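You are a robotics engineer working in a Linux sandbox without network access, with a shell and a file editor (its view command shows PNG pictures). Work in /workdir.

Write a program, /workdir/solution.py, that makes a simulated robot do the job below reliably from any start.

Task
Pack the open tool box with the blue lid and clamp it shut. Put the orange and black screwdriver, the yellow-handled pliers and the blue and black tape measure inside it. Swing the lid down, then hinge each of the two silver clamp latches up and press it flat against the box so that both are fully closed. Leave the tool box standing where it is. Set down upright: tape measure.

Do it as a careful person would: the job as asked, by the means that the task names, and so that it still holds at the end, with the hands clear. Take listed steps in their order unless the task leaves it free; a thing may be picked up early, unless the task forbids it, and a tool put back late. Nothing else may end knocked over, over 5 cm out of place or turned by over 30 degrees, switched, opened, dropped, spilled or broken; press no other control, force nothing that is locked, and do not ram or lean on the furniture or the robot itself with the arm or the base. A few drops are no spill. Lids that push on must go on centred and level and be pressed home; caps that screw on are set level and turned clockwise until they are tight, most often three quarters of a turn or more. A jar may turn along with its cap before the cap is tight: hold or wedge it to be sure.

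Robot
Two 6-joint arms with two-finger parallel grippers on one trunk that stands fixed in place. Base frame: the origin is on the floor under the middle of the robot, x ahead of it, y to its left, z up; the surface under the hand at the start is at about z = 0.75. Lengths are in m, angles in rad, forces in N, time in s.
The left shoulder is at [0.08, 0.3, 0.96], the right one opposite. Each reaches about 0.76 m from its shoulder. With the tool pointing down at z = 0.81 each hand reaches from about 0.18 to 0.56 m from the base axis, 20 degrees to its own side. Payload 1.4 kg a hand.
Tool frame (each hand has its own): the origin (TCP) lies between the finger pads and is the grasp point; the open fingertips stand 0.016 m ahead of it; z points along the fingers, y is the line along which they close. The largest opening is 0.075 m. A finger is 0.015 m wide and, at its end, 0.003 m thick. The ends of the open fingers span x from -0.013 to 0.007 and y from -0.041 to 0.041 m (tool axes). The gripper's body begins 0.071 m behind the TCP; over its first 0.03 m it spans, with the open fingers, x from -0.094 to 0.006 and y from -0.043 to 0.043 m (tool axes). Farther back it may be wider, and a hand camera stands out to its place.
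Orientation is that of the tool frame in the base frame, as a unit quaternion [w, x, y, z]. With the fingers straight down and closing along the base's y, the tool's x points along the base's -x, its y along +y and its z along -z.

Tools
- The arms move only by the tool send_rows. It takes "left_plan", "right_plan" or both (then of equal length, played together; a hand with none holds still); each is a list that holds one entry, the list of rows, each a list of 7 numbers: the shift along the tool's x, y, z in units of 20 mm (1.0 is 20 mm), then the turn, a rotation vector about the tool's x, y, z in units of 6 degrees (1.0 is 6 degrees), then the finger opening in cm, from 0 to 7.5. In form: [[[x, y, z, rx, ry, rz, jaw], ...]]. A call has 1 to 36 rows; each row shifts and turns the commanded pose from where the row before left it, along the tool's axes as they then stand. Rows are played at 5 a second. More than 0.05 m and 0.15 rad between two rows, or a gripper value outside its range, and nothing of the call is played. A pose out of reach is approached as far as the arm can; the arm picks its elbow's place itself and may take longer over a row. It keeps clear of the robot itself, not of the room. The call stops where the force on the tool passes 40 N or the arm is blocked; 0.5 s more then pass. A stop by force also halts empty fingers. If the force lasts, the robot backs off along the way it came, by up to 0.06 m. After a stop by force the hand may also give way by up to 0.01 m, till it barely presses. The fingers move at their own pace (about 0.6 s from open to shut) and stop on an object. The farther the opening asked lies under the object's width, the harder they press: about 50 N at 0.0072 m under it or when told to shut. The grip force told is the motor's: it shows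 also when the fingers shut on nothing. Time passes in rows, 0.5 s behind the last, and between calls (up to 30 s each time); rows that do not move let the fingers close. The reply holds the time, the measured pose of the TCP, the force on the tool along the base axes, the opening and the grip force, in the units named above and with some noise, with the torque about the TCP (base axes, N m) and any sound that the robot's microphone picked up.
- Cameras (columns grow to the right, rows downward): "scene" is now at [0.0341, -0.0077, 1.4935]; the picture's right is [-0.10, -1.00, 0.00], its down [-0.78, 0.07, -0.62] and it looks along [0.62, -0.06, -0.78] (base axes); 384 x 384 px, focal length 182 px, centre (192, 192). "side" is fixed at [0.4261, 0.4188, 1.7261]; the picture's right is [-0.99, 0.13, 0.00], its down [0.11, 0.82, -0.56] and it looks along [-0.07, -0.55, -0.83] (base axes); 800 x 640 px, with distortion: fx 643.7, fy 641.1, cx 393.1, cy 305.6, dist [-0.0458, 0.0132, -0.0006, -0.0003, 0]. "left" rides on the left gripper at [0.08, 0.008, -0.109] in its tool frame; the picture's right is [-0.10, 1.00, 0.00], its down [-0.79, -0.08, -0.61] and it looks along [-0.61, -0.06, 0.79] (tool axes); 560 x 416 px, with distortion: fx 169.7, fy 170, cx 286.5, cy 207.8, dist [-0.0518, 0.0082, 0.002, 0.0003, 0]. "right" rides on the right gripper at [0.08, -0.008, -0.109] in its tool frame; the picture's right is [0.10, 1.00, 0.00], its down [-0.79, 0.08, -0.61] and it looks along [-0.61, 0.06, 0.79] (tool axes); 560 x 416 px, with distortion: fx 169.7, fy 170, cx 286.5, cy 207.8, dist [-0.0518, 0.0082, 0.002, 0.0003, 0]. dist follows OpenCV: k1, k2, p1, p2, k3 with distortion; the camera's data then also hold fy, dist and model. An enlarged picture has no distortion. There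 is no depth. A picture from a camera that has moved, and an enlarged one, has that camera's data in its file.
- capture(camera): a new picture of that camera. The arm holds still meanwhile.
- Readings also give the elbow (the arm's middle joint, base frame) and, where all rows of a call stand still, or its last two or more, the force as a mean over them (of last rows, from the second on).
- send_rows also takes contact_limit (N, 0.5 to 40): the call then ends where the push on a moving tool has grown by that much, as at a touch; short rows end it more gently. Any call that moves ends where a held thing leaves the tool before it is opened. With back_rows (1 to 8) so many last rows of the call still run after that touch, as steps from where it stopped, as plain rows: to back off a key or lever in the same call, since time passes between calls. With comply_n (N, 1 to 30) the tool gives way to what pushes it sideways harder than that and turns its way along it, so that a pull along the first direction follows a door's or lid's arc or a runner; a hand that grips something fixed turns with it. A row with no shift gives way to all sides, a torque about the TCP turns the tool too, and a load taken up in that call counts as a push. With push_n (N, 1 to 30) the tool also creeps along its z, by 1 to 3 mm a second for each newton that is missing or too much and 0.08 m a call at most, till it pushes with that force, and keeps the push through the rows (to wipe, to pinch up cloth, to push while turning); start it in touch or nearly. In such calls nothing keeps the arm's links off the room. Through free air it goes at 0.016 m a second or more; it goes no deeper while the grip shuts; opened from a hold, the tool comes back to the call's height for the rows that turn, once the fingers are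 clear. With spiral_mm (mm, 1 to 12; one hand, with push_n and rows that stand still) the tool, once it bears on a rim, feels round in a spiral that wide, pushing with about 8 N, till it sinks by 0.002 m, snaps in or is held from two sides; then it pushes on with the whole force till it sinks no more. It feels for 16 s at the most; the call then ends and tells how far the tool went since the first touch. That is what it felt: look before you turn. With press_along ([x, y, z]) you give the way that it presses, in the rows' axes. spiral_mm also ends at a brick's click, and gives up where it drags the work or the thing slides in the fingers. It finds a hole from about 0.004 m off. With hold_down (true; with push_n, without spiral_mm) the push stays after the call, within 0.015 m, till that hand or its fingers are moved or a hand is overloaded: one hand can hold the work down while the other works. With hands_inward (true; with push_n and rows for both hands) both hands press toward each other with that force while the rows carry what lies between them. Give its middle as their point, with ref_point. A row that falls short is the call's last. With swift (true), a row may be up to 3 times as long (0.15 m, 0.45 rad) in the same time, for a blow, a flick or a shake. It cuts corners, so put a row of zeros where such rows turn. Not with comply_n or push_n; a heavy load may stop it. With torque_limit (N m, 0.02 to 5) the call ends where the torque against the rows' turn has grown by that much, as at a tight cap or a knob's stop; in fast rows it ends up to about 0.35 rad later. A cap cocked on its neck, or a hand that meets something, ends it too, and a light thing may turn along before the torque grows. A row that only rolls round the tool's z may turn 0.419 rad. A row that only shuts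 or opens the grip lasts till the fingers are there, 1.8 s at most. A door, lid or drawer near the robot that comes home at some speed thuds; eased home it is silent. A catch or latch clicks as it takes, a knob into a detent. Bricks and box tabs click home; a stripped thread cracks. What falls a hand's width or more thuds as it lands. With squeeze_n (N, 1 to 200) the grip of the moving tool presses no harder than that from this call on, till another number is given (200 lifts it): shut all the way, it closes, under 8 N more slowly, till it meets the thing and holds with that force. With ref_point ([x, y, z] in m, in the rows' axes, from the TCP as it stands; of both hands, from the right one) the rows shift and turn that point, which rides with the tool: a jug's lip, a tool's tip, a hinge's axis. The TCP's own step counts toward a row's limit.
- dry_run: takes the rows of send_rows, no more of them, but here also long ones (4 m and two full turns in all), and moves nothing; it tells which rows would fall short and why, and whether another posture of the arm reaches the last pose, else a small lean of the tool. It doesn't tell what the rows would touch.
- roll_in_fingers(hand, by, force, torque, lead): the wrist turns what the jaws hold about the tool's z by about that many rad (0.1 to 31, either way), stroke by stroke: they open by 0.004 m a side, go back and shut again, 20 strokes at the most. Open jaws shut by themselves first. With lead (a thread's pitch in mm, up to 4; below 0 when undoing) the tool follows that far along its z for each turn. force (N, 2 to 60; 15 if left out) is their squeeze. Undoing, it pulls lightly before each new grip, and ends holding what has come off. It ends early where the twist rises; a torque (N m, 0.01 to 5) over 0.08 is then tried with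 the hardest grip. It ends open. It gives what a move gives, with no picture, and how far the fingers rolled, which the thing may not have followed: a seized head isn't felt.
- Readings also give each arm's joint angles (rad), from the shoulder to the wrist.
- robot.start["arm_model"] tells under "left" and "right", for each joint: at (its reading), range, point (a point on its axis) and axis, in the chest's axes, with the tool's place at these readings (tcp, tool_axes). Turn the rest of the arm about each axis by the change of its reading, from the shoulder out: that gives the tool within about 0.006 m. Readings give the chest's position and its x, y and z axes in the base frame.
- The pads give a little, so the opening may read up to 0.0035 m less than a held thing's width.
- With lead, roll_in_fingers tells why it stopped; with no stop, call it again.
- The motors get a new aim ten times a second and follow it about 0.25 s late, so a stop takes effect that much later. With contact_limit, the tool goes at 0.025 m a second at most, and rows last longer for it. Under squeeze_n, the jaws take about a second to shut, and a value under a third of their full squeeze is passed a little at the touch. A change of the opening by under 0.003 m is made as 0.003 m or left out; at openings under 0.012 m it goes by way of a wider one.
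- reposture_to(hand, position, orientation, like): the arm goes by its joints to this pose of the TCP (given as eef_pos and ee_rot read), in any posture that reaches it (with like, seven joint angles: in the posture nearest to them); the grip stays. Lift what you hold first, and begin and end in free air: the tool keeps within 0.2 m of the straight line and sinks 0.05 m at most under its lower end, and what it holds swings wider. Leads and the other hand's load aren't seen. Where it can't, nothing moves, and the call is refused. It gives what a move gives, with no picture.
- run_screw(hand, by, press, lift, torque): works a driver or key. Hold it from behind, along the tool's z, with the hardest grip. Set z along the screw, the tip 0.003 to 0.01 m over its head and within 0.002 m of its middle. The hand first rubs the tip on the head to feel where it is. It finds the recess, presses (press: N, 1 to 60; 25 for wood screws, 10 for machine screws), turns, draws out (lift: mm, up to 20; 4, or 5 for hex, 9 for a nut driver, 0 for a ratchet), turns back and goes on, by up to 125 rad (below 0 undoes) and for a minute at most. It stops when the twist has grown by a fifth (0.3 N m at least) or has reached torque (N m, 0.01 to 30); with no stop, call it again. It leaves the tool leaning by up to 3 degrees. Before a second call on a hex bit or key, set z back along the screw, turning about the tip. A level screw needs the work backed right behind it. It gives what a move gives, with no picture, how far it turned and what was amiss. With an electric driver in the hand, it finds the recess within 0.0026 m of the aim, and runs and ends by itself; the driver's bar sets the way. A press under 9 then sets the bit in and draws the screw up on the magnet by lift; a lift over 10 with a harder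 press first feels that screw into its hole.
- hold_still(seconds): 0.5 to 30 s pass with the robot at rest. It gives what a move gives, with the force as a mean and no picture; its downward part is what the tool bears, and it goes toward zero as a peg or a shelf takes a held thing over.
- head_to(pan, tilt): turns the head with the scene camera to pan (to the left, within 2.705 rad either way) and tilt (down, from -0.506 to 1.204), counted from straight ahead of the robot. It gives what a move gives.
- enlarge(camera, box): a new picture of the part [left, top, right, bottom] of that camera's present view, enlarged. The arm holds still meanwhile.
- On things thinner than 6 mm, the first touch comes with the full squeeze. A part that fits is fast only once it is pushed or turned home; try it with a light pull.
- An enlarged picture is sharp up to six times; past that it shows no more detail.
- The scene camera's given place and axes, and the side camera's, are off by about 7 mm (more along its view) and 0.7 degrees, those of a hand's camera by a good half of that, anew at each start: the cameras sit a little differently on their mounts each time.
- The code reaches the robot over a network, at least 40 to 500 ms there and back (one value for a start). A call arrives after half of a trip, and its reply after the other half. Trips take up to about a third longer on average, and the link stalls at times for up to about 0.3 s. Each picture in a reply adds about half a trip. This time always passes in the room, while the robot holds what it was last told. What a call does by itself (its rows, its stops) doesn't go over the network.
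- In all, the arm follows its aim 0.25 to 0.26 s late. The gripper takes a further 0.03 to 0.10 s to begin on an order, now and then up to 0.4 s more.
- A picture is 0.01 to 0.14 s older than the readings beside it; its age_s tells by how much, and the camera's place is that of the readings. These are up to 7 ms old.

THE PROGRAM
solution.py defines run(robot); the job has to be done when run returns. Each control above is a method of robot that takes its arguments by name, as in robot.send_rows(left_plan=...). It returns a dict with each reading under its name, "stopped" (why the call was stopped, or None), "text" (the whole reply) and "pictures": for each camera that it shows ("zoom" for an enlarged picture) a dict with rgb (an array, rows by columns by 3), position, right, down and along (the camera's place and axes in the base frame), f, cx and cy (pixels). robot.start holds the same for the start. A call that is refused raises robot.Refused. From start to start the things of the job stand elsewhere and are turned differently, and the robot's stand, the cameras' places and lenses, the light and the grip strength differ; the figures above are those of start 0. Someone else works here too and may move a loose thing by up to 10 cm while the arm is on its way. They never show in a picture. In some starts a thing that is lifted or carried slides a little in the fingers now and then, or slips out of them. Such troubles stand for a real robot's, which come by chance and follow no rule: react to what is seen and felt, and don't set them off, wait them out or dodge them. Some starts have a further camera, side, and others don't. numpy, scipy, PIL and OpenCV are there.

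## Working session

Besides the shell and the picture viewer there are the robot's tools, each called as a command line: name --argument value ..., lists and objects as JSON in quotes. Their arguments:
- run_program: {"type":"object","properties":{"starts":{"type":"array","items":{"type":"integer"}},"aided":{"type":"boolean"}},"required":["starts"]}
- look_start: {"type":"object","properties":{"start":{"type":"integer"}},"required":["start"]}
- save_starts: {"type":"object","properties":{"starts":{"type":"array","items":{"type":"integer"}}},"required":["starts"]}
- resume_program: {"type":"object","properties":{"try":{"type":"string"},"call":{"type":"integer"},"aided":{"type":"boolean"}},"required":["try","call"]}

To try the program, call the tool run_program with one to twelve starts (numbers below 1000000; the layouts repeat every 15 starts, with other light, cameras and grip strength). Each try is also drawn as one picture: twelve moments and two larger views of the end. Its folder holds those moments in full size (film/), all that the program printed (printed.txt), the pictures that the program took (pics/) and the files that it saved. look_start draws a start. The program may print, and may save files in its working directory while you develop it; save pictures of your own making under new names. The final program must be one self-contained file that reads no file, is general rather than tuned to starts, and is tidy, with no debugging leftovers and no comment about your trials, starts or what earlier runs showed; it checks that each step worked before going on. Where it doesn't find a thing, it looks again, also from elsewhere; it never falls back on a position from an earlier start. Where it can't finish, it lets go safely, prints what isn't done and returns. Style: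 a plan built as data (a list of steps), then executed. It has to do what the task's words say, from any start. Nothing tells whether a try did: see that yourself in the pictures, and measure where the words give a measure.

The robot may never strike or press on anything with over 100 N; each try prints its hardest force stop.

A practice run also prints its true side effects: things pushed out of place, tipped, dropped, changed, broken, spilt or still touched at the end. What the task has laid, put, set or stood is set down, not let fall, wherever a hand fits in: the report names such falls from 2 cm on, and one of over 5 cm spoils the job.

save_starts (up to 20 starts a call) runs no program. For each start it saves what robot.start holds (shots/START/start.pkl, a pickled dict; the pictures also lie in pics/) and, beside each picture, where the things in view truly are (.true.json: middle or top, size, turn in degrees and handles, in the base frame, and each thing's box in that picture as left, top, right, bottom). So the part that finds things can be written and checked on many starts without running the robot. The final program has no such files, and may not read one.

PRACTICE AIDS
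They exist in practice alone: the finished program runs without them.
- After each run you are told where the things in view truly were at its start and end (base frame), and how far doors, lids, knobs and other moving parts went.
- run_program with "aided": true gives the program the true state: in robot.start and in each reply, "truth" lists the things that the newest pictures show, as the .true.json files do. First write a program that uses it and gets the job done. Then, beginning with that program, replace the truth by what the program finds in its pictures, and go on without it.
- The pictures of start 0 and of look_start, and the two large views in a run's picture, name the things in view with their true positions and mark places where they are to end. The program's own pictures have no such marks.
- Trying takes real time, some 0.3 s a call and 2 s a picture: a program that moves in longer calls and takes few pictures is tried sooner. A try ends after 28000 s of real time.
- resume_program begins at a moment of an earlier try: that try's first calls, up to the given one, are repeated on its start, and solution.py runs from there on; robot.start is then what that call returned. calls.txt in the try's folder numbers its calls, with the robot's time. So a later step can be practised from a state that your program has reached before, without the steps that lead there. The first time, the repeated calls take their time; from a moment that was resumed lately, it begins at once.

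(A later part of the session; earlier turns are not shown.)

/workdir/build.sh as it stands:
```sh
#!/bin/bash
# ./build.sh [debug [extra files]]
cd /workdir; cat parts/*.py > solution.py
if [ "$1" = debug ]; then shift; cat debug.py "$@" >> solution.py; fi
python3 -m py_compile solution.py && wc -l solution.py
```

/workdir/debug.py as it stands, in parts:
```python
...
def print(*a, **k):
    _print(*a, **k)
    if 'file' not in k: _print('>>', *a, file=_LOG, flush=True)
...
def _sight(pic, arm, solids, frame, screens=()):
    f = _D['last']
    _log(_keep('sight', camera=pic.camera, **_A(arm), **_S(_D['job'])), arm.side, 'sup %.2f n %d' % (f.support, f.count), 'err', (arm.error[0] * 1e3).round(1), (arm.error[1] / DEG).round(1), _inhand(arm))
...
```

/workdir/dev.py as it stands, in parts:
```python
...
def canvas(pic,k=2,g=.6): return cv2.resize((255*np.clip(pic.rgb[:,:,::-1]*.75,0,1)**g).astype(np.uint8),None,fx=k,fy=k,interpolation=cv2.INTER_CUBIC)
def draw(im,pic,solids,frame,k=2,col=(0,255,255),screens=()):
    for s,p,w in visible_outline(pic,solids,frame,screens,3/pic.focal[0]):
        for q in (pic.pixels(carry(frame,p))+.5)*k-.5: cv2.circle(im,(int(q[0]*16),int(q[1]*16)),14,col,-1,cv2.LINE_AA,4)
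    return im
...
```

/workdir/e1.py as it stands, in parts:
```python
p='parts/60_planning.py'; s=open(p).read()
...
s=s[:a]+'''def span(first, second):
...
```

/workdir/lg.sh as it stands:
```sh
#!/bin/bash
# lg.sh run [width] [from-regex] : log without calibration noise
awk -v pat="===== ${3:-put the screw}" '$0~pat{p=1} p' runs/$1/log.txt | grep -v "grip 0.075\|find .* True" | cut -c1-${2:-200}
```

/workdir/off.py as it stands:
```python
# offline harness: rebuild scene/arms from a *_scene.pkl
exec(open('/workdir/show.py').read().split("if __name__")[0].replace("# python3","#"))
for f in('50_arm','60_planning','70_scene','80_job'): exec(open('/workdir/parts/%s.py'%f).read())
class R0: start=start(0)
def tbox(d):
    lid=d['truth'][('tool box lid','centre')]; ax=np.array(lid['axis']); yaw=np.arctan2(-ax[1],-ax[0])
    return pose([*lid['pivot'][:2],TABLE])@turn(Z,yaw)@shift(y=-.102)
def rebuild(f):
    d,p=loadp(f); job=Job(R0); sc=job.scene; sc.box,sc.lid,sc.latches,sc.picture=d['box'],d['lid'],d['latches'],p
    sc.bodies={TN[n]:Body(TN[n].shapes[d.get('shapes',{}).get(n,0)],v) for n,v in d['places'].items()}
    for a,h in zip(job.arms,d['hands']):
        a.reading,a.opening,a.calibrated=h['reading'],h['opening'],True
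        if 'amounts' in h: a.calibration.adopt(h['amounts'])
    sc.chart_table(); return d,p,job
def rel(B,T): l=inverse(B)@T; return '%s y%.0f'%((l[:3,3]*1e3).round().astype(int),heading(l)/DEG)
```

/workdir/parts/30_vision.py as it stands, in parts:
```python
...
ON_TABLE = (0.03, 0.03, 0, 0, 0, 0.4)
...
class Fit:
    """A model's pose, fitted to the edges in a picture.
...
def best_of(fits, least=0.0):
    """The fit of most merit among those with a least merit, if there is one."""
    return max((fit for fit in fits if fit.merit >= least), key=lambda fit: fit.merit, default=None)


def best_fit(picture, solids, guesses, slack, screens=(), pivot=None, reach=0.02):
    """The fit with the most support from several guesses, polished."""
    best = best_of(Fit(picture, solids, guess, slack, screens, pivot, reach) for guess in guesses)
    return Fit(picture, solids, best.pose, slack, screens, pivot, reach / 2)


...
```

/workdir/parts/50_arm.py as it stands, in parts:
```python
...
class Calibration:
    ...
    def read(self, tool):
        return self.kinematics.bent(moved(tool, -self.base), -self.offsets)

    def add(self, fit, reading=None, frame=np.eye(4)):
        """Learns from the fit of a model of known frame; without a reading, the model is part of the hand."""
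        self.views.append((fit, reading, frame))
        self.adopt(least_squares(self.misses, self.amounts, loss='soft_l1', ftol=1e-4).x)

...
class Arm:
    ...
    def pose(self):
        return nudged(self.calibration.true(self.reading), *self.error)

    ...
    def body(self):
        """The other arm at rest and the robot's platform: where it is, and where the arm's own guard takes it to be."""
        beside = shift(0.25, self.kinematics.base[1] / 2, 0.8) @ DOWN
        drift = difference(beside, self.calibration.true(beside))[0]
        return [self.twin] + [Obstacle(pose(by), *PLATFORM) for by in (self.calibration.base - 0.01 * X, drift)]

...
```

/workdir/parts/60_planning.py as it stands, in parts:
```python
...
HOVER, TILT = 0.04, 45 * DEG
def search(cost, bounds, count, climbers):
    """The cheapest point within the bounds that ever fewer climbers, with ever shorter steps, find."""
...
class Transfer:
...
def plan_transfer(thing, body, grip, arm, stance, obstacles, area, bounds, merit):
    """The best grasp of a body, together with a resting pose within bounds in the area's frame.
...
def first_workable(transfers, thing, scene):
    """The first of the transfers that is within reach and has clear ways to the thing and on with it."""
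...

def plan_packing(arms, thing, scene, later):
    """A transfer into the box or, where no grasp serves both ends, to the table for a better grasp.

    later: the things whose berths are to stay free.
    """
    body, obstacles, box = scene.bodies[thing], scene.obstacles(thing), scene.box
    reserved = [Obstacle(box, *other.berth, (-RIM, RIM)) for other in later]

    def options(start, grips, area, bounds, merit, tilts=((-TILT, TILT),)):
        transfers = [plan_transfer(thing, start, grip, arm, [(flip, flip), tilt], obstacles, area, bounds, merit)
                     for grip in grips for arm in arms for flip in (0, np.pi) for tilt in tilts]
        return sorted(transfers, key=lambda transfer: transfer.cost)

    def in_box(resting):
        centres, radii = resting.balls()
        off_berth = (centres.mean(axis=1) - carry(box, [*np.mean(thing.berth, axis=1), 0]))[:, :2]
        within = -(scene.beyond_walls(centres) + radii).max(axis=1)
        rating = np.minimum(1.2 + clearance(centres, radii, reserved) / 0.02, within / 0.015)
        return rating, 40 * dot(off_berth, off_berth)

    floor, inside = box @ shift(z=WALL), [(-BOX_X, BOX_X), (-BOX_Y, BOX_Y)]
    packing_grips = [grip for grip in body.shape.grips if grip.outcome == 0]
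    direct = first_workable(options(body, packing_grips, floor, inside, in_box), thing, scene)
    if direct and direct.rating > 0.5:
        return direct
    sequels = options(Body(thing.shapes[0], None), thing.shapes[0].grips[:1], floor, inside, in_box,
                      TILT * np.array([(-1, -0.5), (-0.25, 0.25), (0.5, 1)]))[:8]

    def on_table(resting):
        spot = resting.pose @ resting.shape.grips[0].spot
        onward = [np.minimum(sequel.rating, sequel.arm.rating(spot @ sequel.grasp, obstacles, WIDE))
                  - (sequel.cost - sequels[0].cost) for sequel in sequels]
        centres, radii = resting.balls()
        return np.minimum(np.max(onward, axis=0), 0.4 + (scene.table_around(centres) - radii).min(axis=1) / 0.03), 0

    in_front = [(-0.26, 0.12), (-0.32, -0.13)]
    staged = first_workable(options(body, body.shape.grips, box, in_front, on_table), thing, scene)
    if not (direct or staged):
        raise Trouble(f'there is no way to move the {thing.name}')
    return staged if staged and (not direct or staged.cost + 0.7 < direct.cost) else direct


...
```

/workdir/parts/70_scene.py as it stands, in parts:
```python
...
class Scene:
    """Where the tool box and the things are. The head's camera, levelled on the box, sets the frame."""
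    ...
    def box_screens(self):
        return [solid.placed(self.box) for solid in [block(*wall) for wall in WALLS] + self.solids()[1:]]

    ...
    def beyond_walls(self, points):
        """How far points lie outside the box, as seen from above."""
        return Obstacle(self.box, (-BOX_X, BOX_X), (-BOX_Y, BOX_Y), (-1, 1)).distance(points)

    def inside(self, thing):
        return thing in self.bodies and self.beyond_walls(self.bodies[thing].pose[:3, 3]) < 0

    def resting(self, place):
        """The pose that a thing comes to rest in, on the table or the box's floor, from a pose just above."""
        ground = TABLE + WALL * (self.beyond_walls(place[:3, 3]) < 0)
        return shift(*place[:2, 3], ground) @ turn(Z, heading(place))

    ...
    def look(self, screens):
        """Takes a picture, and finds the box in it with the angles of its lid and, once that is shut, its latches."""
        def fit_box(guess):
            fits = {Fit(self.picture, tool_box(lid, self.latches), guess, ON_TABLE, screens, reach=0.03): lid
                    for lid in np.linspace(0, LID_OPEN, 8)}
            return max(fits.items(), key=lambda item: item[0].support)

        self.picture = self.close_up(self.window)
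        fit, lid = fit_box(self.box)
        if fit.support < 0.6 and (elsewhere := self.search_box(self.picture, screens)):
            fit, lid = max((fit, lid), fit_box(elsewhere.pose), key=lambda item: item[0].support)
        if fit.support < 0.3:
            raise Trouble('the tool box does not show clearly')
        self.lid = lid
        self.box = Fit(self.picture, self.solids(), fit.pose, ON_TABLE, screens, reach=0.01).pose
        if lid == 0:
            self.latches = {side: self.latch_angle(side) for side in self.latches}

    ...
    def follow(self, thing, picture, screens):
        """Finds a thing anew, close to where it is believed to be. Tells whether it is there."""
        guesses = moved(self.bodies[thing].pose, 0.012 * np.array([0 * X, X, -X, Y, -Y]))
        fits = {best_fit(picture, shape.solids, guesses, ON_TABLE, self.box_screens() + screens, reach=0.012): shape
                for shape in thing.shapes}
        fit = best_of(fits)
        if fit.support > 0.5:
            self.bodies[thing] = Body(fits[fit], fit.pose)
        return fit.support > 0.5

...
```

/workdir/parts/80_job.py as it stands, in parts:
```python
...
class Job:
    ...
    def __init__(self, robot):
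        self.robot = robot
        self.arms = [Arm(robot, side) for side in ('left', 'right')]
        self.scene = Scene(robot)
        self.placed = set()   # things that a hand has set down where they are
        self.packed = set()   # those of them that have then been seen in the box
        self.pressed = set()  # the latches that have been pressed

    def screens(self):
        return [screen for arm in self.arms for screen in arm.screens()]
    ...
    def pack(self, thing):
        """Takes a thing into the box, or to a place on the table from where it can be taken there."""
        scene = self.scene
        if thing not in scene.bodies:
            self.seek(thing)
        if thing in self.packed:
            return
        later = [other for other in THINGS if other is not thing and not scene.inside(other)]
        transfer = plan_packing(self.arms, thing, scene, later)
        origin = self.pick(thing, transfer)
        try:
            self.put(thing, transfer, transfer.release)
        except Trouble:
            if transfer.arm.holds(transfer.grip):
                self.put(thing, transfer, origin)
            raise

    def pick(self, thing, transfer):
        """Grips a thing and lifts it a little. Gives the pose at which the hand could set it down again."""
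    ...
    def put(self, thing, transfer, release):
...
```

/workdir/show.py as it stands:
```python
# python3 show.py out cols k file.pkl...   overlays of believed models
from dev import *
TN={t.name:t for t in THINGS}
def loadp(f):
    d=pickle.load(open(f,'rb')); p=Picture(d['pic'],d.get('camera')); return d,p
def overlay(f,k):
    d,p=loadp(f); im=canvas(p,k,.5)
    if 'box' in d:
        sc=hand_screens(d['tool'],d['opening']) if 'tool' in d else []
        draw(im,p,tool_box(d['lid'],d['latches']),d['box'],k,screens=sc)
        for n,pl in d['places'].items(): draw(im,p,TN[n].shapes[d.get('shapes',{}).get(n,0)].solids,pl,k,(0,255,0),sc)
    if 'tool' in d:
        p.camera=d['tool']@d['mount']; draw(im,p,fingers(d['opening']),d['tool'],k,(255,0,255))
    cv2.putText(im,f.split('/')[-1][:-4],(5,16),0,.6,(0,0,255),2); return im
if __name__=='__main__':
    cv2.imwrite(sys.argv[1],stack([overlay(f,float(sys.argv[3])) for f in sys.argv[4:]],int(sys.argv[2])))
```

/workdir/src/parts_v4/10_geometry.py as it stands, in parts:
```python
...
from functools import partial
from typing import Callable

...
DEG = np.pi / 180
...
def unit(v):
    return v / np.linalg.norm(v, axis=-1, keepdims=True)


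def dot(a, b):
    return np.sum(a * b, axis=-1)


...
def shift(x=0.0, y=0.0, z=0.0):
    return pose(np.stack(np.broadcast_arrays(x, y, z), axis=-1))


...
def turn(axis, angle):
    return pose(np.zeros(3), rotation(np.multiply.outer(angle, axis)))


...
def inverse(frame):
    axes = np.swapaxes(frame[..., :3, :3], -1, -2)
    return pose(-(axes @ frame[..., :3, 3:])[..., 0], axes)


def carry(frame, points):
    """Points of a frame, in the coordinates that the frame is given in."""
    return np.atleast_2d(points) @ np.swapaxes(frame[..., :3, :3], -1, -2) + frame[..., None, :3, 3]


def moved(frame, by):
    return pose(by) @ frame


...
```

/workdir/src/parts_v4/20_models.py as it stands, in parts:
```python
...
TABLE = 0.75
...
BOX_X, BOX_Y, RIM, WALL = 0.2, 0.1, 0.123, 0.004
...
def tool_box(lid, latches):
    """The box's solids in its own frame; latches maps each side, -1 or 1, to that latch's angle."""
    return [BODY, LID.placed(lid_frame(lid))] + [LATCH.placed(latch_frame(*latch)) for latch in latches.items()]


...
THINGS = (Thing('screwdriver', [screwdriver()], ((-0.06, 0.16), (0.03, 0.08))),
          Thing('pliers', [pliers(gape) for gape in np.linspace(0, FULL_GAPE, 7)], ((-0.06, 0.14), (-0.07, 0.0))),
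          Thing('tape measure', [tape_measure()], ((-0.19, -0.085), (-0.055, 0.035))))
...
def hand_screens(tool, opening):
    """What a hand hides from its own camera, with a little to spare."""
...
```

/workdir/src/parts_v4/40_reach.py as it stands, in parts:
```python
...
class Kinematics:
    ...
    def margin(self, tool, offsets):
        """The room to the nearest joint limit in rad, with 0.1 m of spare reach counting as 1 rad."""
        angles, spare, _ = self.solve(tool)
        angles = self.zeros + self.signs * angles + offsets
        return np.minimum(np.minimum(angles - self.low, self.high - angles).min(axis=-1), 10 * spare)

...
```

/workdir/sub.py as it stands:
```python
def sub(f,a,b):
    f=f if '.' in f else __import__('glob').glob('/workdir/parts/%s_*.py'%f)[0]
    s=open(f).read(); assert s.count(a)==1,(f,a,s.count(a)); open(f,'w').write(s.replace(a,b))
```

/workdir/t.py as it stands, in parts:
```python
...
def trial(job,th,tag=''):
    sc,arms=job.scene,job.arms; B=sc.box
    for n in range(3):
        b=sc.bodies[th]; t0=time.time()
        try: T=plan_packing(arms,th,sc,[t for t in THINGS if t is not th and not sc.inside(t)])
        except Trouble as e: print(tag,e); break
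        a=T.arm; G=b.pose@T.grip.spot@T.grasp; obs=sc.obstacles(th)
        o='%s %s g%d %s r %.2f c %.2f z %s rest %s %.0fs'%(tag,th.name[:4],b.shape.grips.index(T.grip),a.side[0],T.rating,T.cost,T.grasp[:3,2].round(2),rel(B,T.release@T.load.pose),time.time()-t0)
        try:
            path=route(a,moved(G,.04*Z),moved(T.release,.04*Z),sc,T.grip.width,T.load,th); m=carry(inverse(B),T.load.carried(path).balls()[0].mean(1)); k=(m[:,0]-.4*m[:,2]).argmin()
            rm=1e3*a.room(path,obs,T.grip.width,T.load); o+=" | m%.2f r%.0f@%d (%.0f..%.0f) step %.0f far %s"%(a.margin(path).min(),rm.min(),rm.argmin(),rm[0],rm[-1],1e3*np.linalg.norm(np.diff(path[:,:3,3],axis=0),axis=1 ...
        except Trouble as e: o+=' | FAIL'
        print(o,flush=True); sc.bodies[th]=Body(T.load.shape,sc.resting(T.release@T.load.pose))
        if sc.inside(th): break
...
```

```bash
cd /workdir; ./lg.sh 027_start15 200 "hinge the left" | head -24; echo; ./lg.sh 027_start51 220 "put the pliers" | grep -v "TRUE\|scene.pkl\|=====" | head -48; grep "learn" runs/027_start51/log.txt | tail -1 | cut -c1-250
```

```text
[254 569s] ===== hinge the left latch up
[254 569s] SWEEP right rating 1.61 z [ 0.    0.64 -0.76] [ 0.    0.71 -0.71] x [-0.   -0.71 -0.71]
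[256 575s] 053_sight.pkl right sup 0.71 n 124 err [ 1.4 -1.4 -3. ] [-0.  -0.1 -0. ] 
[260 580s] 054_sight.pkl right sup 0.68 n 135 err [ 1.4  0.6 -3.4] [-0.  -0.1  0.1] 
[265 590s]   grip 0 6 -> 0.0401
[274 603s]   grip 0.064 200 -> 0.0640
[280 611s] 055_scene.pkl box [ 0.55  -0.204] 134.8 lid 0 latches 90.0 65.0 
      TRUE box [ 0.552 -0.198] -45 | -0.0 | 13.6 | 90.0 | cros [64 48 19] y164 t0 | plie [26  5 12] y158 t1 | tape [-137  -11   37] y-160 t1
[280 611s] ===== hinge the left latch up
>> While trying to hinge the left latch up: neither arm can get there.
[283 611s] 056_scene.pkl box [ 0.55  -0.204] 134.9 lid 0 latches 90.0 57.5 
      TRUE box [ 0.552 -0.198] -45 | -0.0 | 13.6 | 90.0 | cros [64 48 19] y164 t0 | plie [26  5 12] y158 t1 | tape [-137  -11   37] y-160 t1
[283 611s] ===== hinge the left latch up
>> While trying to hinge the left latch up: neither arm can get there.
[286 611s] 057_scene.pkl box [ 0.55  -0.204] 134.8 lid 0 latches 90.0 57.5 
      TRUE box [ 0.552 -0.198] -45 | -0.0 | 13.6 | 90.0 | cros [64 48 19] y164 t0 | plie [26  5 12] y158 t1 | tape [-137  -11   37] y-160 t1
[286 611s] ===== hinge the left latch up
>> While trying to hinge the left latch up: neither arm can get there.
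[289 611s] 058_scene.pkl box [ 0.55  -0.204] 134.9 lid 0 latches 90.0 57.5 
      TRUE box [ 0.552 -0.198] -45 | -0.0 | 13.6 | 90.0 | cros [64 48 19] y164 t0 | plie [26  5 12] y158 t1 | tape [-137  -11   37] y-160 t1
>> Not done: hinge the left latch up; press the left latch flat; hinge the right latch up; press the right latch flat.
[289 611s] END box [ 0.552 -0.198] -45 | -0.0 | 13.6 | 90.0 | cros [64 48 19] y164 t0 | plie [26  5 12] y158 t1 | tape [-137  -11   37] y-160 t1

[90 238s] PLAN pliers grip 1 right rating 0.50 z [-0.52  0.38 -0.77] y [-0.16 -0.93 -0.34] rest [  59 -313    0] y154
[92 275s] 031_sight.pkl right sup 0.61 n 38 err [-0.9 -0.2 -0.3] [-0.1 -0.   0. ] 
[92 275s]   follow True sup 0.75 n 85 0 [-227  201    0] y-87
[95 278s] 032_sight.pkl right sup 0.60 n 15 err [ 0.1 -1.7 -1. ] [-0.1  0.   0. ] 
[95 278s]   follow True sup 0.72 n 57 1 [-226  214    0] y-88
[96 281s] TEXT right hand out of reach, approached as far as the arm can: row 2 (row 2: the arm is stretched; short by 0.009 m and 0.017 rad)
>> While trying to put the pliers in the box: the right arm stopped: out of reach.
[99 290s] PLAN pliers grip 1 right rating 0.54 z [-0.53  0.37 -0.76] y [-0.16 -0.93 -0.34] rest [ -13 -304    3] y153
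[101 327s] 034_sight.pkl right sup 0.85 n 39 err [-0.2 -0.4 -1.8] [-0.1  0.   0. ] 
[101 327s]   follow True sup 0.76 n 71 0 [-228  203    0] y-90
[104 330s] 035_sight.pkl right sup 0.53 n 15 err [-0.  -1.4  0.2] [-0.2  0.   0. ] 
[104 330s]   follow True sup 0.64 n 69 1 [-225  213    0] y-87
[105 333s] TEXT right hand out of reach, approached as far as the arm can: row 2 (row 2: the arm is stretched; short by 0.014 m and 0.035 rad)
>> While trying to put the pliers in the box: the right arm stopped: out of reach.
[108 342s] PLAN pliers grip 1 right rating 0.41 z [-0.53  0.17 -0.83] y [ 0.05 -0.97 -0.24] rest [  65 -274    2] y-137
[110 379s] 037_sight.pkl right sup 0.62 n 45 err [-0.7 -0.4 -0.2] [-0.2  0.   0. ] 
[110 379s]   follow True sup 0.76 n 84 0 [-228  203    0] y-89
[112 382s] 038_sight.pkl right sup 0.77 n 13 err [ 0.4 -1.1  1.1] [-0.2 -0.1  0.1] 
[112 382s]   follow True sup 0.66 n 76 1 [-229  220    0] y-91
[113 384s] TEXT right hand out of reach, approached as far as the arm can: row 1 (row 1: the arm is stretched; short by 0.009 m and 0.0 rad)
>> While trying to put the pliers in the box: the right arm stopped: out of reach.
[116 394s] PLAN pliers grip 1 right rating 0.48 z [-0.57  0.17 -0.8 ] y [ 0.01 -0.98 -0.21] rest [  33 -310    0] y134
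[118 430s] 040_sight.pkl right sup 0.75 n 32 err [-0.7 -0.2 -0.5] [-0.2 -0.   0. ] 
[118 430s]   follow True sup 0.79 n 87 0 [-227  202    0] y-88
[121 434s] 041_sight.pkl right sup 0.70 n 10 err [ 0.2 -0.9  0.4] [-0.2 -0.   0. ] 
[121 434s]   follow True sup 0.63 n 71 1 [-229  218    0] y-91
[122 436s] TEXT right hand out of reach, approached as far as the arm can: row 2 (row 2: the arm is stretched; short by 0.019 m and 0.017 rad)
>> While trying to put the pliers in the box: the right arm stopped: out of reach.
[125 446s] PLAN pliers grip 1 right rating 0.49 z [-0.53  0.37 -0.76] y [-0.16 -0.93 -0.34] rest [  61 -307    0] y149
[127 483s] 043_sight.pkl right sup 0.81 n 31 err [-1.  -0.7  0.4] [-0.1 -0.   0. ] 
[127 483s]   follow True sup 0.77 n 70 1 [-228  215    0] y-90
[130 486s] 044_sight.pkl right sup 0.58 n 12 err [-0.1 -1.9  0.2] [-0.2  0.   0. ] 
[130 486s]   follow True sup 0.67 n 67 1 [-225  208    0] y-86
[139 496s]   lowered mm [1.6 2.  8. ] deg [ 0.7 -0.6 -0.7] aim-read [0. 7. 4.] F [-0.1 -0.8  2.4] fz [2, -1, 1, 0, 1, 1, 2, 4, 2]
>> While trying to put the pliers in the box: the fingers do not get down beside the pliers.
[143 507s] PLAN pliers grip 1 right rating 0.43 z [-0.53  0.18 -0.83] y [ 0.06 -0.97 -0.24] rest [  87 -287    3] y-99
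[145 544s] 046_sight.pkl right sup 0.85 n 26 err [-0.7 -0.4 -0.2] [-0.2  0.   0. ] 
[145 544s]   follow True sup 0.70 n 73 1 [-228  211    0] y-86
[149 549s] 047_sight.pkl right sup 0.77 n 13 err [ 0.3 -0.8  0. ] [-0.3 -0.1  0.1] 
[149 549s]   follow True sup 0.70 n 74 1 [-229  216    0] y-88
[150 551s] TEXT right hand out of reach, approached as far as the arm can: row 2 (row 2: the arm is stretched; short by 0.013 m and 0.017 rad)
>> While trying to put the pliers in the box: the right arm stopped: out of reach.
[153 561s] PLAN pliers grip 1 right rating 0.40 z [-0.53  0.14 -0.84] y [ 0.02 -0.98 -0.17] rest [  68 -295    0] y-149
[155 598s] 049_sight.pkl right sup 0.86 n 35 err [-0.7 -0.6 -0.2] [-0.2  0.   0. ] 
[155 598s]   follow True sup 0.74 n 72 1 [-228  210    0] y-87
[159 602s] 050_sight.pkl right sup 0.77 n 13 err [ 0.4 -1.4  1. ] [-0.3 -0.1  0.1] 
[159 602s]   follow True sup 0.73 n 75 1 [-229  217    0] y-88
[160 605s] TEXT right hand out of reach, approached as far as the arm can: row 1 (row 1: the arm is stretched; short by 0.005 m and 0.0 rad)
[41 117s] 019_learn.pkl right True sup 0.93 n 59 fing 0.74 n 27 chg mm [-1.8  0.9 -0.7] deg [-0.2 -0.1  0.1] base [16. -8.  0.] off [-0.7 -0.2  0.7  3.2 -1.1 -1.9] mnt [-9.4  4.8 -0.6]
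```

```bash
cd /workdir; python3 show.py v.png 2 1.5 runs/027_start51/031_sight.pkl runs/027_start51/038_sight.pkl
```

```text
(no output)
```

View /workdir/v.png

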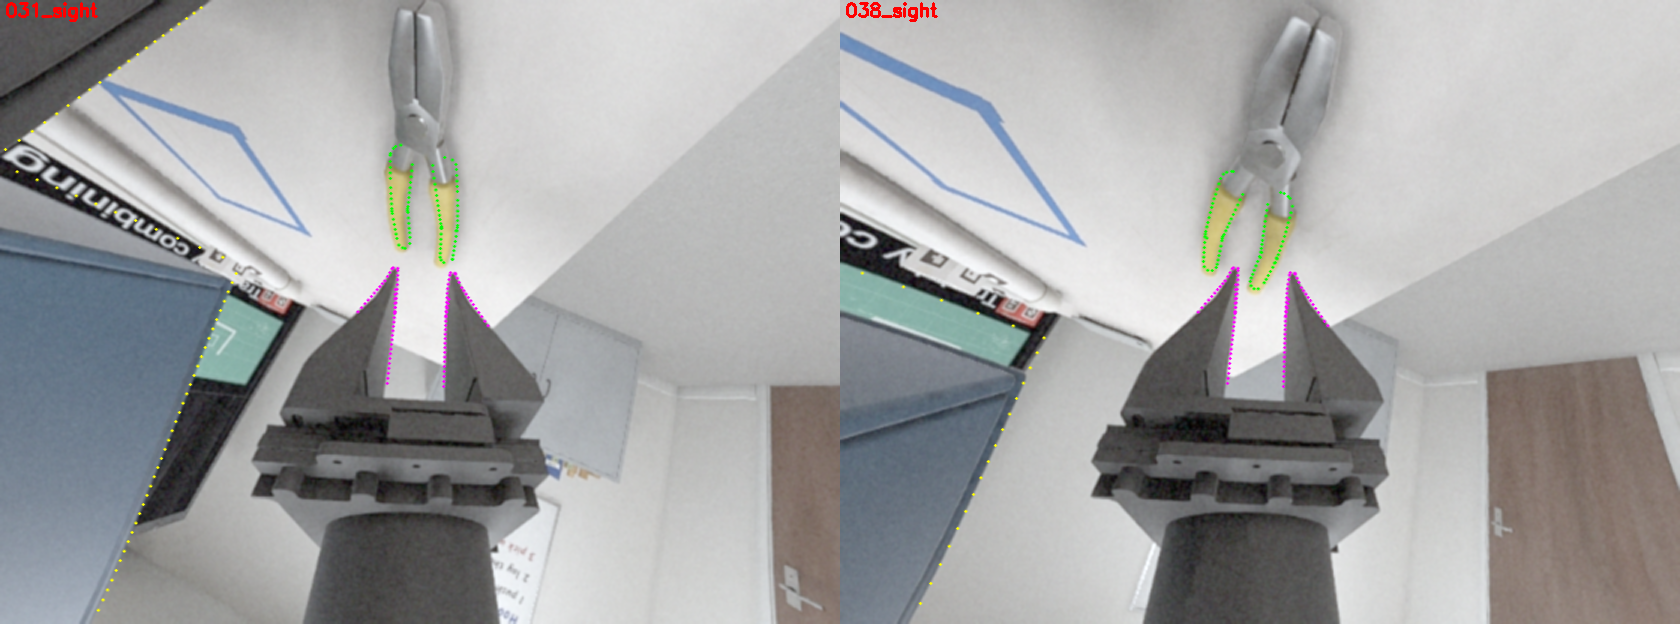

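```bash
cd /workdir; cat > t25.py <<'EOF'
from off import *
import re,glob
rows=[]
for r in sys.argv[1:]:
    L=open('runs/%s/log.txt'%r).read().splitlines(); th=None
    for i,l in enumerate(L):
        if 'PLAN' in l: th=[t for t in THINGS if 'PLAN '+t.name in l][0]
        if 'follow True' in l:
            f='runs/%s/'%r+re.search(r'\d+_sight.pkl',L[i-1])[0]; d,p=loadp(f); sc=Scene(None); sc.box,sc.lid,sc.latches=d['box'],d['lid'],d['latches']
            t=d['truth'][{'screwdriver':'cross screwdriver'}.get(th.name,th.name),'centre']; B=tbox(d); mid={'screwdriver':(.056,0,.0155),'pliers':(0,0,.008),'tape measure':(0,0,.033)}[th.name]
            P=d['box']@inverse(B)@shift(*t['centre'][:2],TABLE)@turn(Z,t['yaw']*DEG)@shift(-mid[0])
            if sc.beyond_walls(P[:3,3])<0: P=moved(P,WALL*Z)
            scr=sc.box_screens()+hand_screens(d['tool'],d['opening']); g=moved(P,.012*np.array([0*X,X,-X,Y,-Y])); v=unit(carry(P,mid)[0]-p.eye)
            o='%s %s %s el %2.0f'%(r[4:],f[-13:-10],th.name[:4],-np.arcsin(v[2])/DEG)
            for sz in (0,.002,.005):
                fits={best_fit(p,s.solids,g,(.03,.03,sz,0,0,.4),scr,reach=.012):k for k,s in enumerate(th.shapes[:3] if th.name=='pliers' and 0 else th.shapes)}; b=best_of(fits); e=inverse(P)@b.pose
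                o+=' | %d %.2f %s'%(fits[b],b.support,(e[:3,3]*1e3).round().astype(int))
            print(o,flush=True)
EOF
export OMP_NUM_THREADS=1 OPENBLAS_NUM_THREADS=1; (python3 t25.py 027_start51 027_start15 > a.txt 2>&1 &  python3 t25.py 027_start27 027_start35 025_start21 026_start36 > b.txt 2>&1; wait); cat a.txt b.txt
```

```text
start51 022 scre el 27 | 0 0.68 [18  7  0] | 0 0.67 [18  6  0] | 0 0.65 [18  6  0]
start51 025 scre el 24 | 0 0.64 [18  4  0] | 0 0.64 [18  4  0] | 0 0.65 [17  4  1]
start51 026 scre el 18 | 0 0.63 [12  1  0] | 0 0.66 [13  1 -1] | 0 0.63 [13  2 -1]
start51 031 plie el 41 | 0 0.79 [-5 10  0] | 0 0.82 [ 0 10  2] | 0 0.84 [4 8 6]
start51 032 plie el 38 | 0 0.67 [1 8 0] | 0 0.74 [-1  8  3] | 0 0.78 [4 8 8]
start51 034 plie el 38 | 0 0.75 [-4  9  0] | 0 0.77 [0 8 2] | 0 0.81 [5 6 5]
start51 035 plie el 40 | 1 0.69 [-15  12   0] | 0 0.65 [3 8 2] | 0 0.77 [4 9 7]
start51 037 plie el 42 | 0 0.76 [-4 10  0] | 0 0.78 [0 9 2] | 0 0.85 [3 8 6]
start51 038 plie el 43 | 1 0.67 [-20   9   0] | 1 0.67 [-20   9   0] | 0 0.76 [4 9 9]
start51 040 plie el 42 | 0 0.82 [-5  9  0] | 0 0.83 [ 1 10  2] | 0 0.80 [5 9 5]
start51 041 plie el 42 | 1 0.61 [-12   7   0] | 0 0.69 [1 7 4] | 0 0.74 [6 8 7]
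start51 043 plie el 37 | 1 0.70 [-12  13   0] | 0 0.76 [ 5 12  3] | 0 0.84 [9 7 9]
start51 044 plie el 39 | 1 0.67 [-7 14  0] | 1 0.65 [-8 14  0] | 0 0.77 [8 9 9]
start51 046 plie el 40 | 1 0.70 [-11  11   0] | 0 0.77 [ 2 10  3] | 0 0.82 [6 8 8]
start51 047 plie el 44 | 1 0.68 [-16   9   0] | 0 0.71 [-2  9  4] | 0 0.81 [4 9 8]
start51 049 plie el 40 | 0 0.76 [-3 11  0] | 0 0.80 [ 1 10  3] | 0 0.80 [5 9 6]
start51 050 plie el 45 | 1 0.72 [-18  10   0] | 1 0.76 [-18  10  -1] | 0 0.80 [3 9 9]
start51 052 plie el 42 | 0 0.77 [-2 11  0] | 0 0.83 [ 0 10  3] | 0 0.82 [5 9 6]
start51 053 plie el 40 | 1 0.68 [-23   8   0] | 1 0.65 [-23   8   0] | 0 0.76 [3 7 9]
start15 022 scre el 44 | 0 0.66 [ 7 -4  0] | 0 0.84 [10 -1  3] | 0 0.78 [13  1  6]
start15 023 scre el 33 | 0 0.63 [10 -2  0] | 0 0.73 [13  1  3] | 0 0.70 [14  2  3]
start15 028 plie el 61 | 0 0.92 [2 6 0] | 0 0.91 [2 6 1] | 0 0.92 [3 5 2]
start15 029 plie el 59 | 0 0.81 [10  6  0] | 0 0.80 [10  5  1] | 0 0.82 [10  5  2]
start15 034 plie el 70 | 0 0.97 [3 8 0] | 0 0.98 [3 8 1] | 0 1.00 [1 8 5]
start15 035 plie el 78 | 0 0.87 [3 8 0] | 0 0.90 [2 8 3] | 0 0.95 [1 8 6]
start15 040 tape el 55 | 0 0.57 [0 0 0] | 0 0.60 [1 0 1] | 0 0.61 [ 2 -1  3]
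start15 041 tape el 59 | 0 0.74 [-1  0  0] | 0 0.73 [0 0 1] | 0 0.73 [0 0 2]
start15 044 tape el 63 | 0 0.87 [1 0 0] | 0 0.88 [1 0 0] | 0 0.84 [1 0 1]
start15 045 tape el 61 | 0 0.80 [0 0 0] | 0 0.82 [1 0 1] | 0 0.79 [1 1 2]
start27 022 scre el 35 | 0 0.69 [ 9 -1  0] | 0 0.70 [10 -1  1] | 0 0.72 [12 -1  2]
start27 023 scre el 29 | 0 0.72 [10 -2  0] | 0 0.74 [12 -2  1] | 0 0.74 [13 -2  2]
start27 028 plie el 54 | 0 0.90 [4 9 0] | 0 0.89 [4 9 0] | 0 0.89 [-1  8  0]
start27 029 plie el 53 | 0 0.83 [4 9 0] | 0 0.84 [4 8 1] | 0 0.83 [5 8 2]
start27 034 plie el 82 | 0 0.98 [ 5 11  0] | 0 0.99 [ 5 11  2] | 0 0.99 [ 6 11  4]
start27 035 plie el 81 | 0 0.97 [ 3 10  0] | 0 0.97 [ 4 10  2] | 0 0.97 [ 4 10  3]
start27 040 tape el 43 | 0 0.66 [ 0 -1  0] | 0 0.67 [-1 -1 -1] | 0 0.66 [-1 -1 -2]
start27 041 tape el 43 | 0 0.59 [ 3 -1  0] | 0 0.67 [ 0 -1 -3] | 0 0.66 [-2  0 -5]
start35 022 scre el 45 | 0 0.67 [ 8 -1  0] | 0 0.73 [9 0 1] | 0 0.76 [10  0  2]
start35 023 scre el 38 | 0 0.67 [ 9 -1  0] | 0 0.72 [12  0  2] | 0 0.74 [13  0  3]
start35 026 scre el 78 | 0 0.92 [ 6 -4  0] | 0 0.93 [ 6 -4 -1] | 0 0.93 [ 6 -4 -1]
start35 027 scre el 84 | 0 0.94 [ 6 -4  0] | 0 0.92 [ 6 -4  1] | 0 0.92 [ 6 -4  1]
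start35 032 plie el 52 | 0 0.85 [6 5 0] | 0 0.90 [2 5 1] | 0 0.86 [6 5 1]
start35 033 plie el 51 | 0 0.81 [6 6 0] | 0 0.81 [7 6 1] | 0 0.82 [9 5 2]
start35 038 plie el 84 | 6 0.87 [ 9 20  0] | 6 0.99 [ 6 21  3] | 6 0.98 [ 6 21  5]
start35 039 plie el 85 | 6 0.89 [ 9 21  0] | 6 0.97 [ 7 21  3] | 6 0.97 [ 7 21  4]
start35 044 tape el 45 | 0 0.59 [-2  1  0] | 0 0.58 [-1  0  1] | 0 0.58 [0 0 2]
start35 045 tape el 49 | 0 0.72 [-1  0  0] | 0 0.73 [0 0 2] | 0 0.75 [0 0 2]
start35 048 tape el 50 | 0 0.88 [-1  0  0] | 0 0.86 [-1 -1  1] | 0 0.87 [-1 -1  1]
start35 049 tape el 51 | 0 0.76 [-1 -1  0] | 0 0.79 [ 0 -2  3] | 0 0.79 [ 1 -2  4]
start21 022 scre el 50 | 0 0.83 [ 7 -1  0] | 0 0.83 [8 0 1] | 0 0.80 [9 1 3]
start21 023 scre el 30 | 0 0.58 [9 1 0] | 0 0.67 [14  3  3] | 0 0.69 [15  4  4]
start21 028 plie el 39 | 0 0.76 [ 0 10  0] | 0 0.76 [1 9 2] | 0 0.85 [4 8 4]
start21 029 plie el 36 | 1 0.65 [-10  12   0] | 0 0.69 [8 8 4] | 0 0.78 [4 8 6]
start21 034 plie el 56 | 6 0.91 [ 6 20  0] | 6 0.90 [ 7 20  1] | 6 0.89 [ 7 19  3]
start21 035 plie el 49 | 6 0.87 [ 6 19  0] | 6 0.87 [ 6 19  1] | 6 0.88 [ 7 19  2]
start21 042 tape el 54 | 0 0.57 [-2  2  0] | 0 0.63 [-1  1  1] | 0 0.66 [0 0 3]
start21 043 tape el 59 | 0 0.67 [-1  1  0] | 0 0.67 [0 1 1] | 0 0.69 [0 0 2]
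start36 022 scre el 53 | 0 0.85 [ 7 -2  0] | 0 0.82 [ 8 -1  1] | 0 0.84 [9 0 2]
start36 025 scre el 48 | 0 0.80 [ 7 -2  0] | 0 0.80 [ 8 -1  1] | 0 0.79 [9 0 2]
start36 026 scre el 29 | 0 0.48 [10  1  0] | 0 0.71 [15  4  3] | 0 0.65 [17  5  4]
start36 031 plie el 48 | 0 0.96 [3 5 0] | 0 0.96 [3 5 0] | 0 0.97 [ 3  5 -1]
start36 032 plie el 37 | 0 0.85 [2 4 0] | 0 0.90 [ 2  4 -1] | 0 0.91 [ 3  4 -2]
start36 035 plie el 39 | 1 0.81 [-2 11  0] | 1 0.82 [-2 11  0] | 0 0.80 [19  5 10]
start36 036 plie el 38 | 1 0.73 [-4  9  0] | 1 0.78 [-2  8  2] | 1 0.76 [0 8 4]
start36 041 plie el 68 | 0 0.88 [3 7 0] | 0 0.89 [2 7 2] | 0 0.88 [4 7 4]
start36 042 plie el 66 | 0 0.91 [-1  6  0] | 0 0.91 [1 6 2] | 0 0.89 [2 6 3]
start36 047 tape el 57 | 0 0.62 [1 1 0] | 0 0.62 [2 0 1] | 0 0.62 [2 0 2]
start36 048 tape el 62 | 0 0.71 [0 1 0] | 0 0.72 [1 0 1] | 0 0.74 [1 0 2]
```

```bash
cd /workdir; cat > e1.py <<'EOF'
from sub import sub
sub('70','''        """Finds a thing anew, close to where it is believed to be. Tells whether it is there."""
        guesses = moved(self.bodies[thing].pose, 0.012 * np.array([0 * X, X, -X, Y, -Y]))
        fits = {best_fit(picture, shape.solids, guesses, ON_TABLE, self.box_screens() + screens, reach=0.012): shape
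                for shape in thing.shapes}
''','''        """Finds a thing anew, close to where it is believed to be. Tells whether it is there.

        Its height is left a little free, since the hand that looks may hang lower than it reads.
        """
        guesses = moved(self.resting(self.bodies[thing].pose), 0.012 * np.array([0 * X, X, -X, Y, -Y]))
        slack, screens = np.add(ON_TABLE, [0, 0, 0.004, 0, 0, 0]), self.box_screens() + screens
        fits = {best_fit(picture, shape.solids, guesses, slack, screens, reach=0.012): shape for shape in thing.shapes}
''')
sub('70','''            fit, lid = max((fit, lid), fit_box(elsewhere.pose), key=lambda item: item[0].support)
''','''            # A shut box looks much the same from behind, but it cannot have turned round.
            half_turn = turn(Z, np.pi * (dot(elsewhere.pose[:3, 0], self.box[:3, 0]) < 0))
            fit, lid = max((fit, lid), fit_box(elsewhere.pose @ half_turn), key=lambda item: item[0].support)
''')
sub('40','''with 0.1 m of spare reach counting as 1 rad."""''','''with 0.1 m of spare reach counting as about 1 rad."""''')
sub('40','''.min(axis=-1), 10 * spare)''','''.min(axis=-1), 10 * spare - 0.06)''')
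sub('60', '''def plan_packing(arms, thing, scene, later):''', '''def plan_packing(arms, thing, scene, later, setbacks, untouched):''')
sub('60', '''    later: the things whose berths are to stay free.
''', '''    later: the things whose berths are to stay free. setbacks: the arms and grips that have gone wrong with it.
    An untouched thing may also be set down again close to where it lies.
''')
sub('60', '''    def options(start, grips, area, bounds, merit, tilts=((-TILT, TILT),)):
        transfers = [plan_transfer(thing, start, grip, arm, [(flip, flip), tilt], obstacles, area, bounds, merit)
                     for grip in grips for arm in arms for flip in (0, np.pi) for tilt in tilts]
''', '''    def options(start, grips, area, stretches, merit, tilts=((-TILT, TILT),)):
        transfers = [plan_transfer(thing, start, grip, arm, [(flip, flip), tilt], obstacles, area, bounds, merit)
                     for grip, arm, flip, tilt, bounds in product(grips, arms, (0, np.pi), tilts, stretches)]
        for transfer in transfers:
            transfer.cost += 0.5 * setbacks.count((transfer.arm, transfer.grip))
''')
sub('60', "[(-BOX_X, BOX_X), (-BOX_Y, BOX_Y)]\n", "[[(-BOX_X, BOX_X), (-BOX_Y, BOX_Y)]]\n")
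sub('60', "    if direct and direct.rating > 0.5:", "    if direct and direct.rating > 0.5 and direct.cost < 2:")
sub('60', '''    in_front = [(-0.26, 0.12), (-0.32, -0.13)]
    staged = first_workable(options(body, body.shape.grips, box, in_front, on_table), thing, scene)
''', '''    in_front = [(-0.26, 0.12), (-0.32, -0.13)]
    close_by = carry(inverse(box), body.pose[:3, 3])[0, :2, None] + [-0.08, 0.08]
    stretches = [in_front, close_by] if untouched and not scene.inside(thing) else [in_front]
    staged = first_workable(options(body, body.shape.grips, box, stretches, on_table), thing, scene)
''')
sub('10','from typing import','from itertools import product\nfrom typing import')
sub('80','''        transfer = plan_packing(self.arms, thing, scene, later)
        origin = self.pick(thing, transfer)
''','''        transfer = plan_packing(self.arms, thing, scene, later, self.setbacks, thing not in self.placed)
        self.setbacks.append((transfer.arm, transfer.grip))
        origin = self.pick(thing, transfer)
''')
sub('80','''                self.put(thing, transfer, origin)
            raise
''','''                self.put(thing, transfer, origin)
            raise
        self.setbacks.clear()
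''')
sub('80','''        self.pressed = set()  # the latches that have been pressed
''','''        self.pressed = set()  # the latches that have been pressed
        self.setbacks = []    # the arms and grips that have been tried in vain since a thing was last set down
''')
EOF
python3 e1.py; ./build.sh debug; sed -i 's/not sc.inside(t)\])/not sc.inside(t)],[],n==0)/' t.py
export OMP_NUM_THREADS=1 OPENBLAS_NUM_THREADS=1; (python3 t.py 026_start15 026_start18 026_start36 025_start5 024_start6 027_start51   > a.txt 2>&1 &  python3 t.py 026_start11 026_start20 025_start14 026_start13 025_start21 027_start27 > b.txt 2>&1; wait); cat a.txt b.txt; grep -h "scene.pkl" runs/027_start15/log.txt | tail -6 | head -3; python3 - <<'EOF'
from off import *
d,p=loadp('runs/027_start15/055_scene.pkl'); B=d['box']@turn(Z,np.pi)
scr=[s for h in d['hands'] for s in hand_screens(h['tool'],h['opening'])]
for l in (13,90): print(Fit(p,tool_box(0,{-1:l*DEG,1:90*DEG}),B,ON_TABLE,scr,reach=.03).support,Fit(p,tool_box(0,{-1:l*DEG,1:90*DEG}),d['box'],ON_TABLE,scr,reach=.03).support)
im=canvas(p,1.3,.5); draw(im,p,tool_box(0,{-1:13*DEG,1:90*DEG}),B,1.3); cv2.imwrite('v.png',im)
EOF
```

```text
1753 solution.py
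start15 plie g1 l r 1.24 c 0.45 z [ 0.11  0.1  -0.99] rest [-280  163    3] y-101 41s | m0.41 r33@0 (33..47) step 14 far [-281  164   51]
start15 plie g0 r r 1.09 c 0.28 z [-0.48  0.01 -0.88] rest [ 18 -13   4] y173 4s | m0.39 r25@32 (31..25) step 25 far [-263   37  122]
start18 plie g2 l r 0.71 c 1.13 z [-0.23  0.32 -0.92] rest [-246 -233    6] y-77 36s | m0.35 r24@28 (31..24) step 26 far [-255   12  148]
start18 plie g0 l r 0.82 c 1.35 z [ 0.71 -0.04 -0.71] rest [  0 -32   9] y12 4s | m0.20 r12@30 (32..12) step 20 far [-239 -236   79]
start36 plie g0 l r 1.07 c 0.51 z [ 0.06  0.06 -1.  ] rest [-288  118    3] y-90 41s | m0.64 r27@9 (33..27) step 23 far [-290  123   51]
start36 plie g0 r r 1.07 c 0.32 z [-0.43  0.04 -0.9 ] rest [ 10 -16   4] y-180 5s | m0.45 r24@28 (27..24) step 24 far [-276  101   86]
start5 plie g1 l r 0.73 c 0.94 z [-0.26  0.26 -0.93] rest [-242 -256    1] y169 36s | m0.58 r19@8 (34..28) step 28 far [-273   52  118]
start5 plie g0 r r 0.71 c 0.88 z [ 0.52  0.01 -0.85] rest [ 10 -13   8] y-7 4s | m0.20 r14@36 (48..14) step 24 far [-235 -248   58]
start6 plie g0 l r 0.42 c 1.28 z [ 0.03  0.07 -1.  ] rest [-295  165    0] y-101 44s | m0.66 r33@9 (33..41) step 21 far [-294  170   48]
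start6 plie g0 r r 0.59 c 0.95 z [-0.6  -0.07 -0.79] rest [ 13 -39   6] y174 5s | m0.57 r17@30 (31..17) step 25 far [-260   26  126]
start51 plie g0 l r 0.72 c 0.80 z [ 0.04  0.07 -1.  ] rest [-299  144    0] y-94 50s | m0.56 r33@0 (33..38) step 21 far [-299  149   48]
start51 plie g0 r r 0.78 c 0.78 z [-0.49 -0.03 -0.87] rest [ 86 -35   7] y175 5s | m0.33 r19@34 (31..19) step 26 far [-264   35  121]
start11 plie g1 l r 0.72 c 0.92 z [-0.13  0.14 -0.98] rest [-239 -250    0] y147 38s | m0.44 r18@9 (34..36) step 30 far [-279   78  119]
start11 plie g0 r r 0.73 c 0.83 z [ 0.53  0.03 -0.85] rest [ 10 -23   4] y-3 5s | m0.23 r17@40 (45..17) step 23 far [-230 -235   58]
start20 plie g1 l r 0.94 c 0.72 z [-0.23  0.3  -0.93] rest [-238 -277    0] y170 34s | m0.51 r20@10 (32..24) step 29 far [-273   52  117]
start20 plie g0 r r 0.85 c 0.66 z [ 0.5  -0.01 -0.87] rest [ 10 -12   8] y-9 4s | m0.20 r16@35 (45..16) step 22 far [-230 -254   72]
start14 plie g1 l r 0.32 c 1.61 z [-0.24  0.16 -0.96] rest [-221 -262    0] y144 34s | m0.57 r20@9 (32..47) step 29 far [-272   60  118]
start14 plie g0 l r 0.60 c 1.28 z [-0.71  0.06 -0.71] rest [  4 -40   8] y-169 4s | m0.19 r9@25 (60..9) step 25 far [-213 -249   62]
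start13 plie g1 l r 0.44 c 1.33 z [-0.04  0.11 -0.99] rest [-288  136    0] y-106 37s | m0.42 r34@0 (34..46) step 18 far [-288  138   48]
start13 plie g0 r r 0.51 c 1.81 z [-0.7  -0.05 -0.71] rest [ 90 -17   4] y-177 4s | m0.23 r13@29 (31..13) step 27 far [-267   45  122]
start21 plie g0 l r 1.08 c 0.45 z [ 0.03  0.07 -1.  ] rest [-291  153    0] y-98 42s | m0.58 r28@8 (33..28) step 17 far [-290  158   48]
start21 plie g0 r r 1.19 c 0.22 z [-0.51  0.01 -0.86] rest [ 11 -20   4] y179 5s | m0.42 r24@2 (32..26) step 25 far [-253    9  148]
start27 plie g1 l r 0.70 c 0.94 z [-0.22  0.18 -0.96] rest [-207 -309    0] y161 41s | m0.53 r19@9 (34..26) step 27 far [-280   76  107]
start27 plie g0 r r 0.70 c 1.15 z [ 0.3   0.05 -0.95] rest [10  0  9] y-6 5s | m0.17 r11@36 (54..11) step 26 far [-199 -297   63]
[227 520s] 049_scene.pkl box [ 0.55  -0.203] -45.4 lid 105 latches 90.0 90.0 
[254 569s] 052_scene.pkl box [ 0.55  -0.204] -45.0 lid 0 latches 90.0 90.0 
[280 611s] 055_scene.pkl box [ 0.55  -0.204] 134.8 lid 0 latches 90.0 65.0 
0.5513513513513514 0.6171428571428571
0.5649717514124294 0.5885714285714285
```

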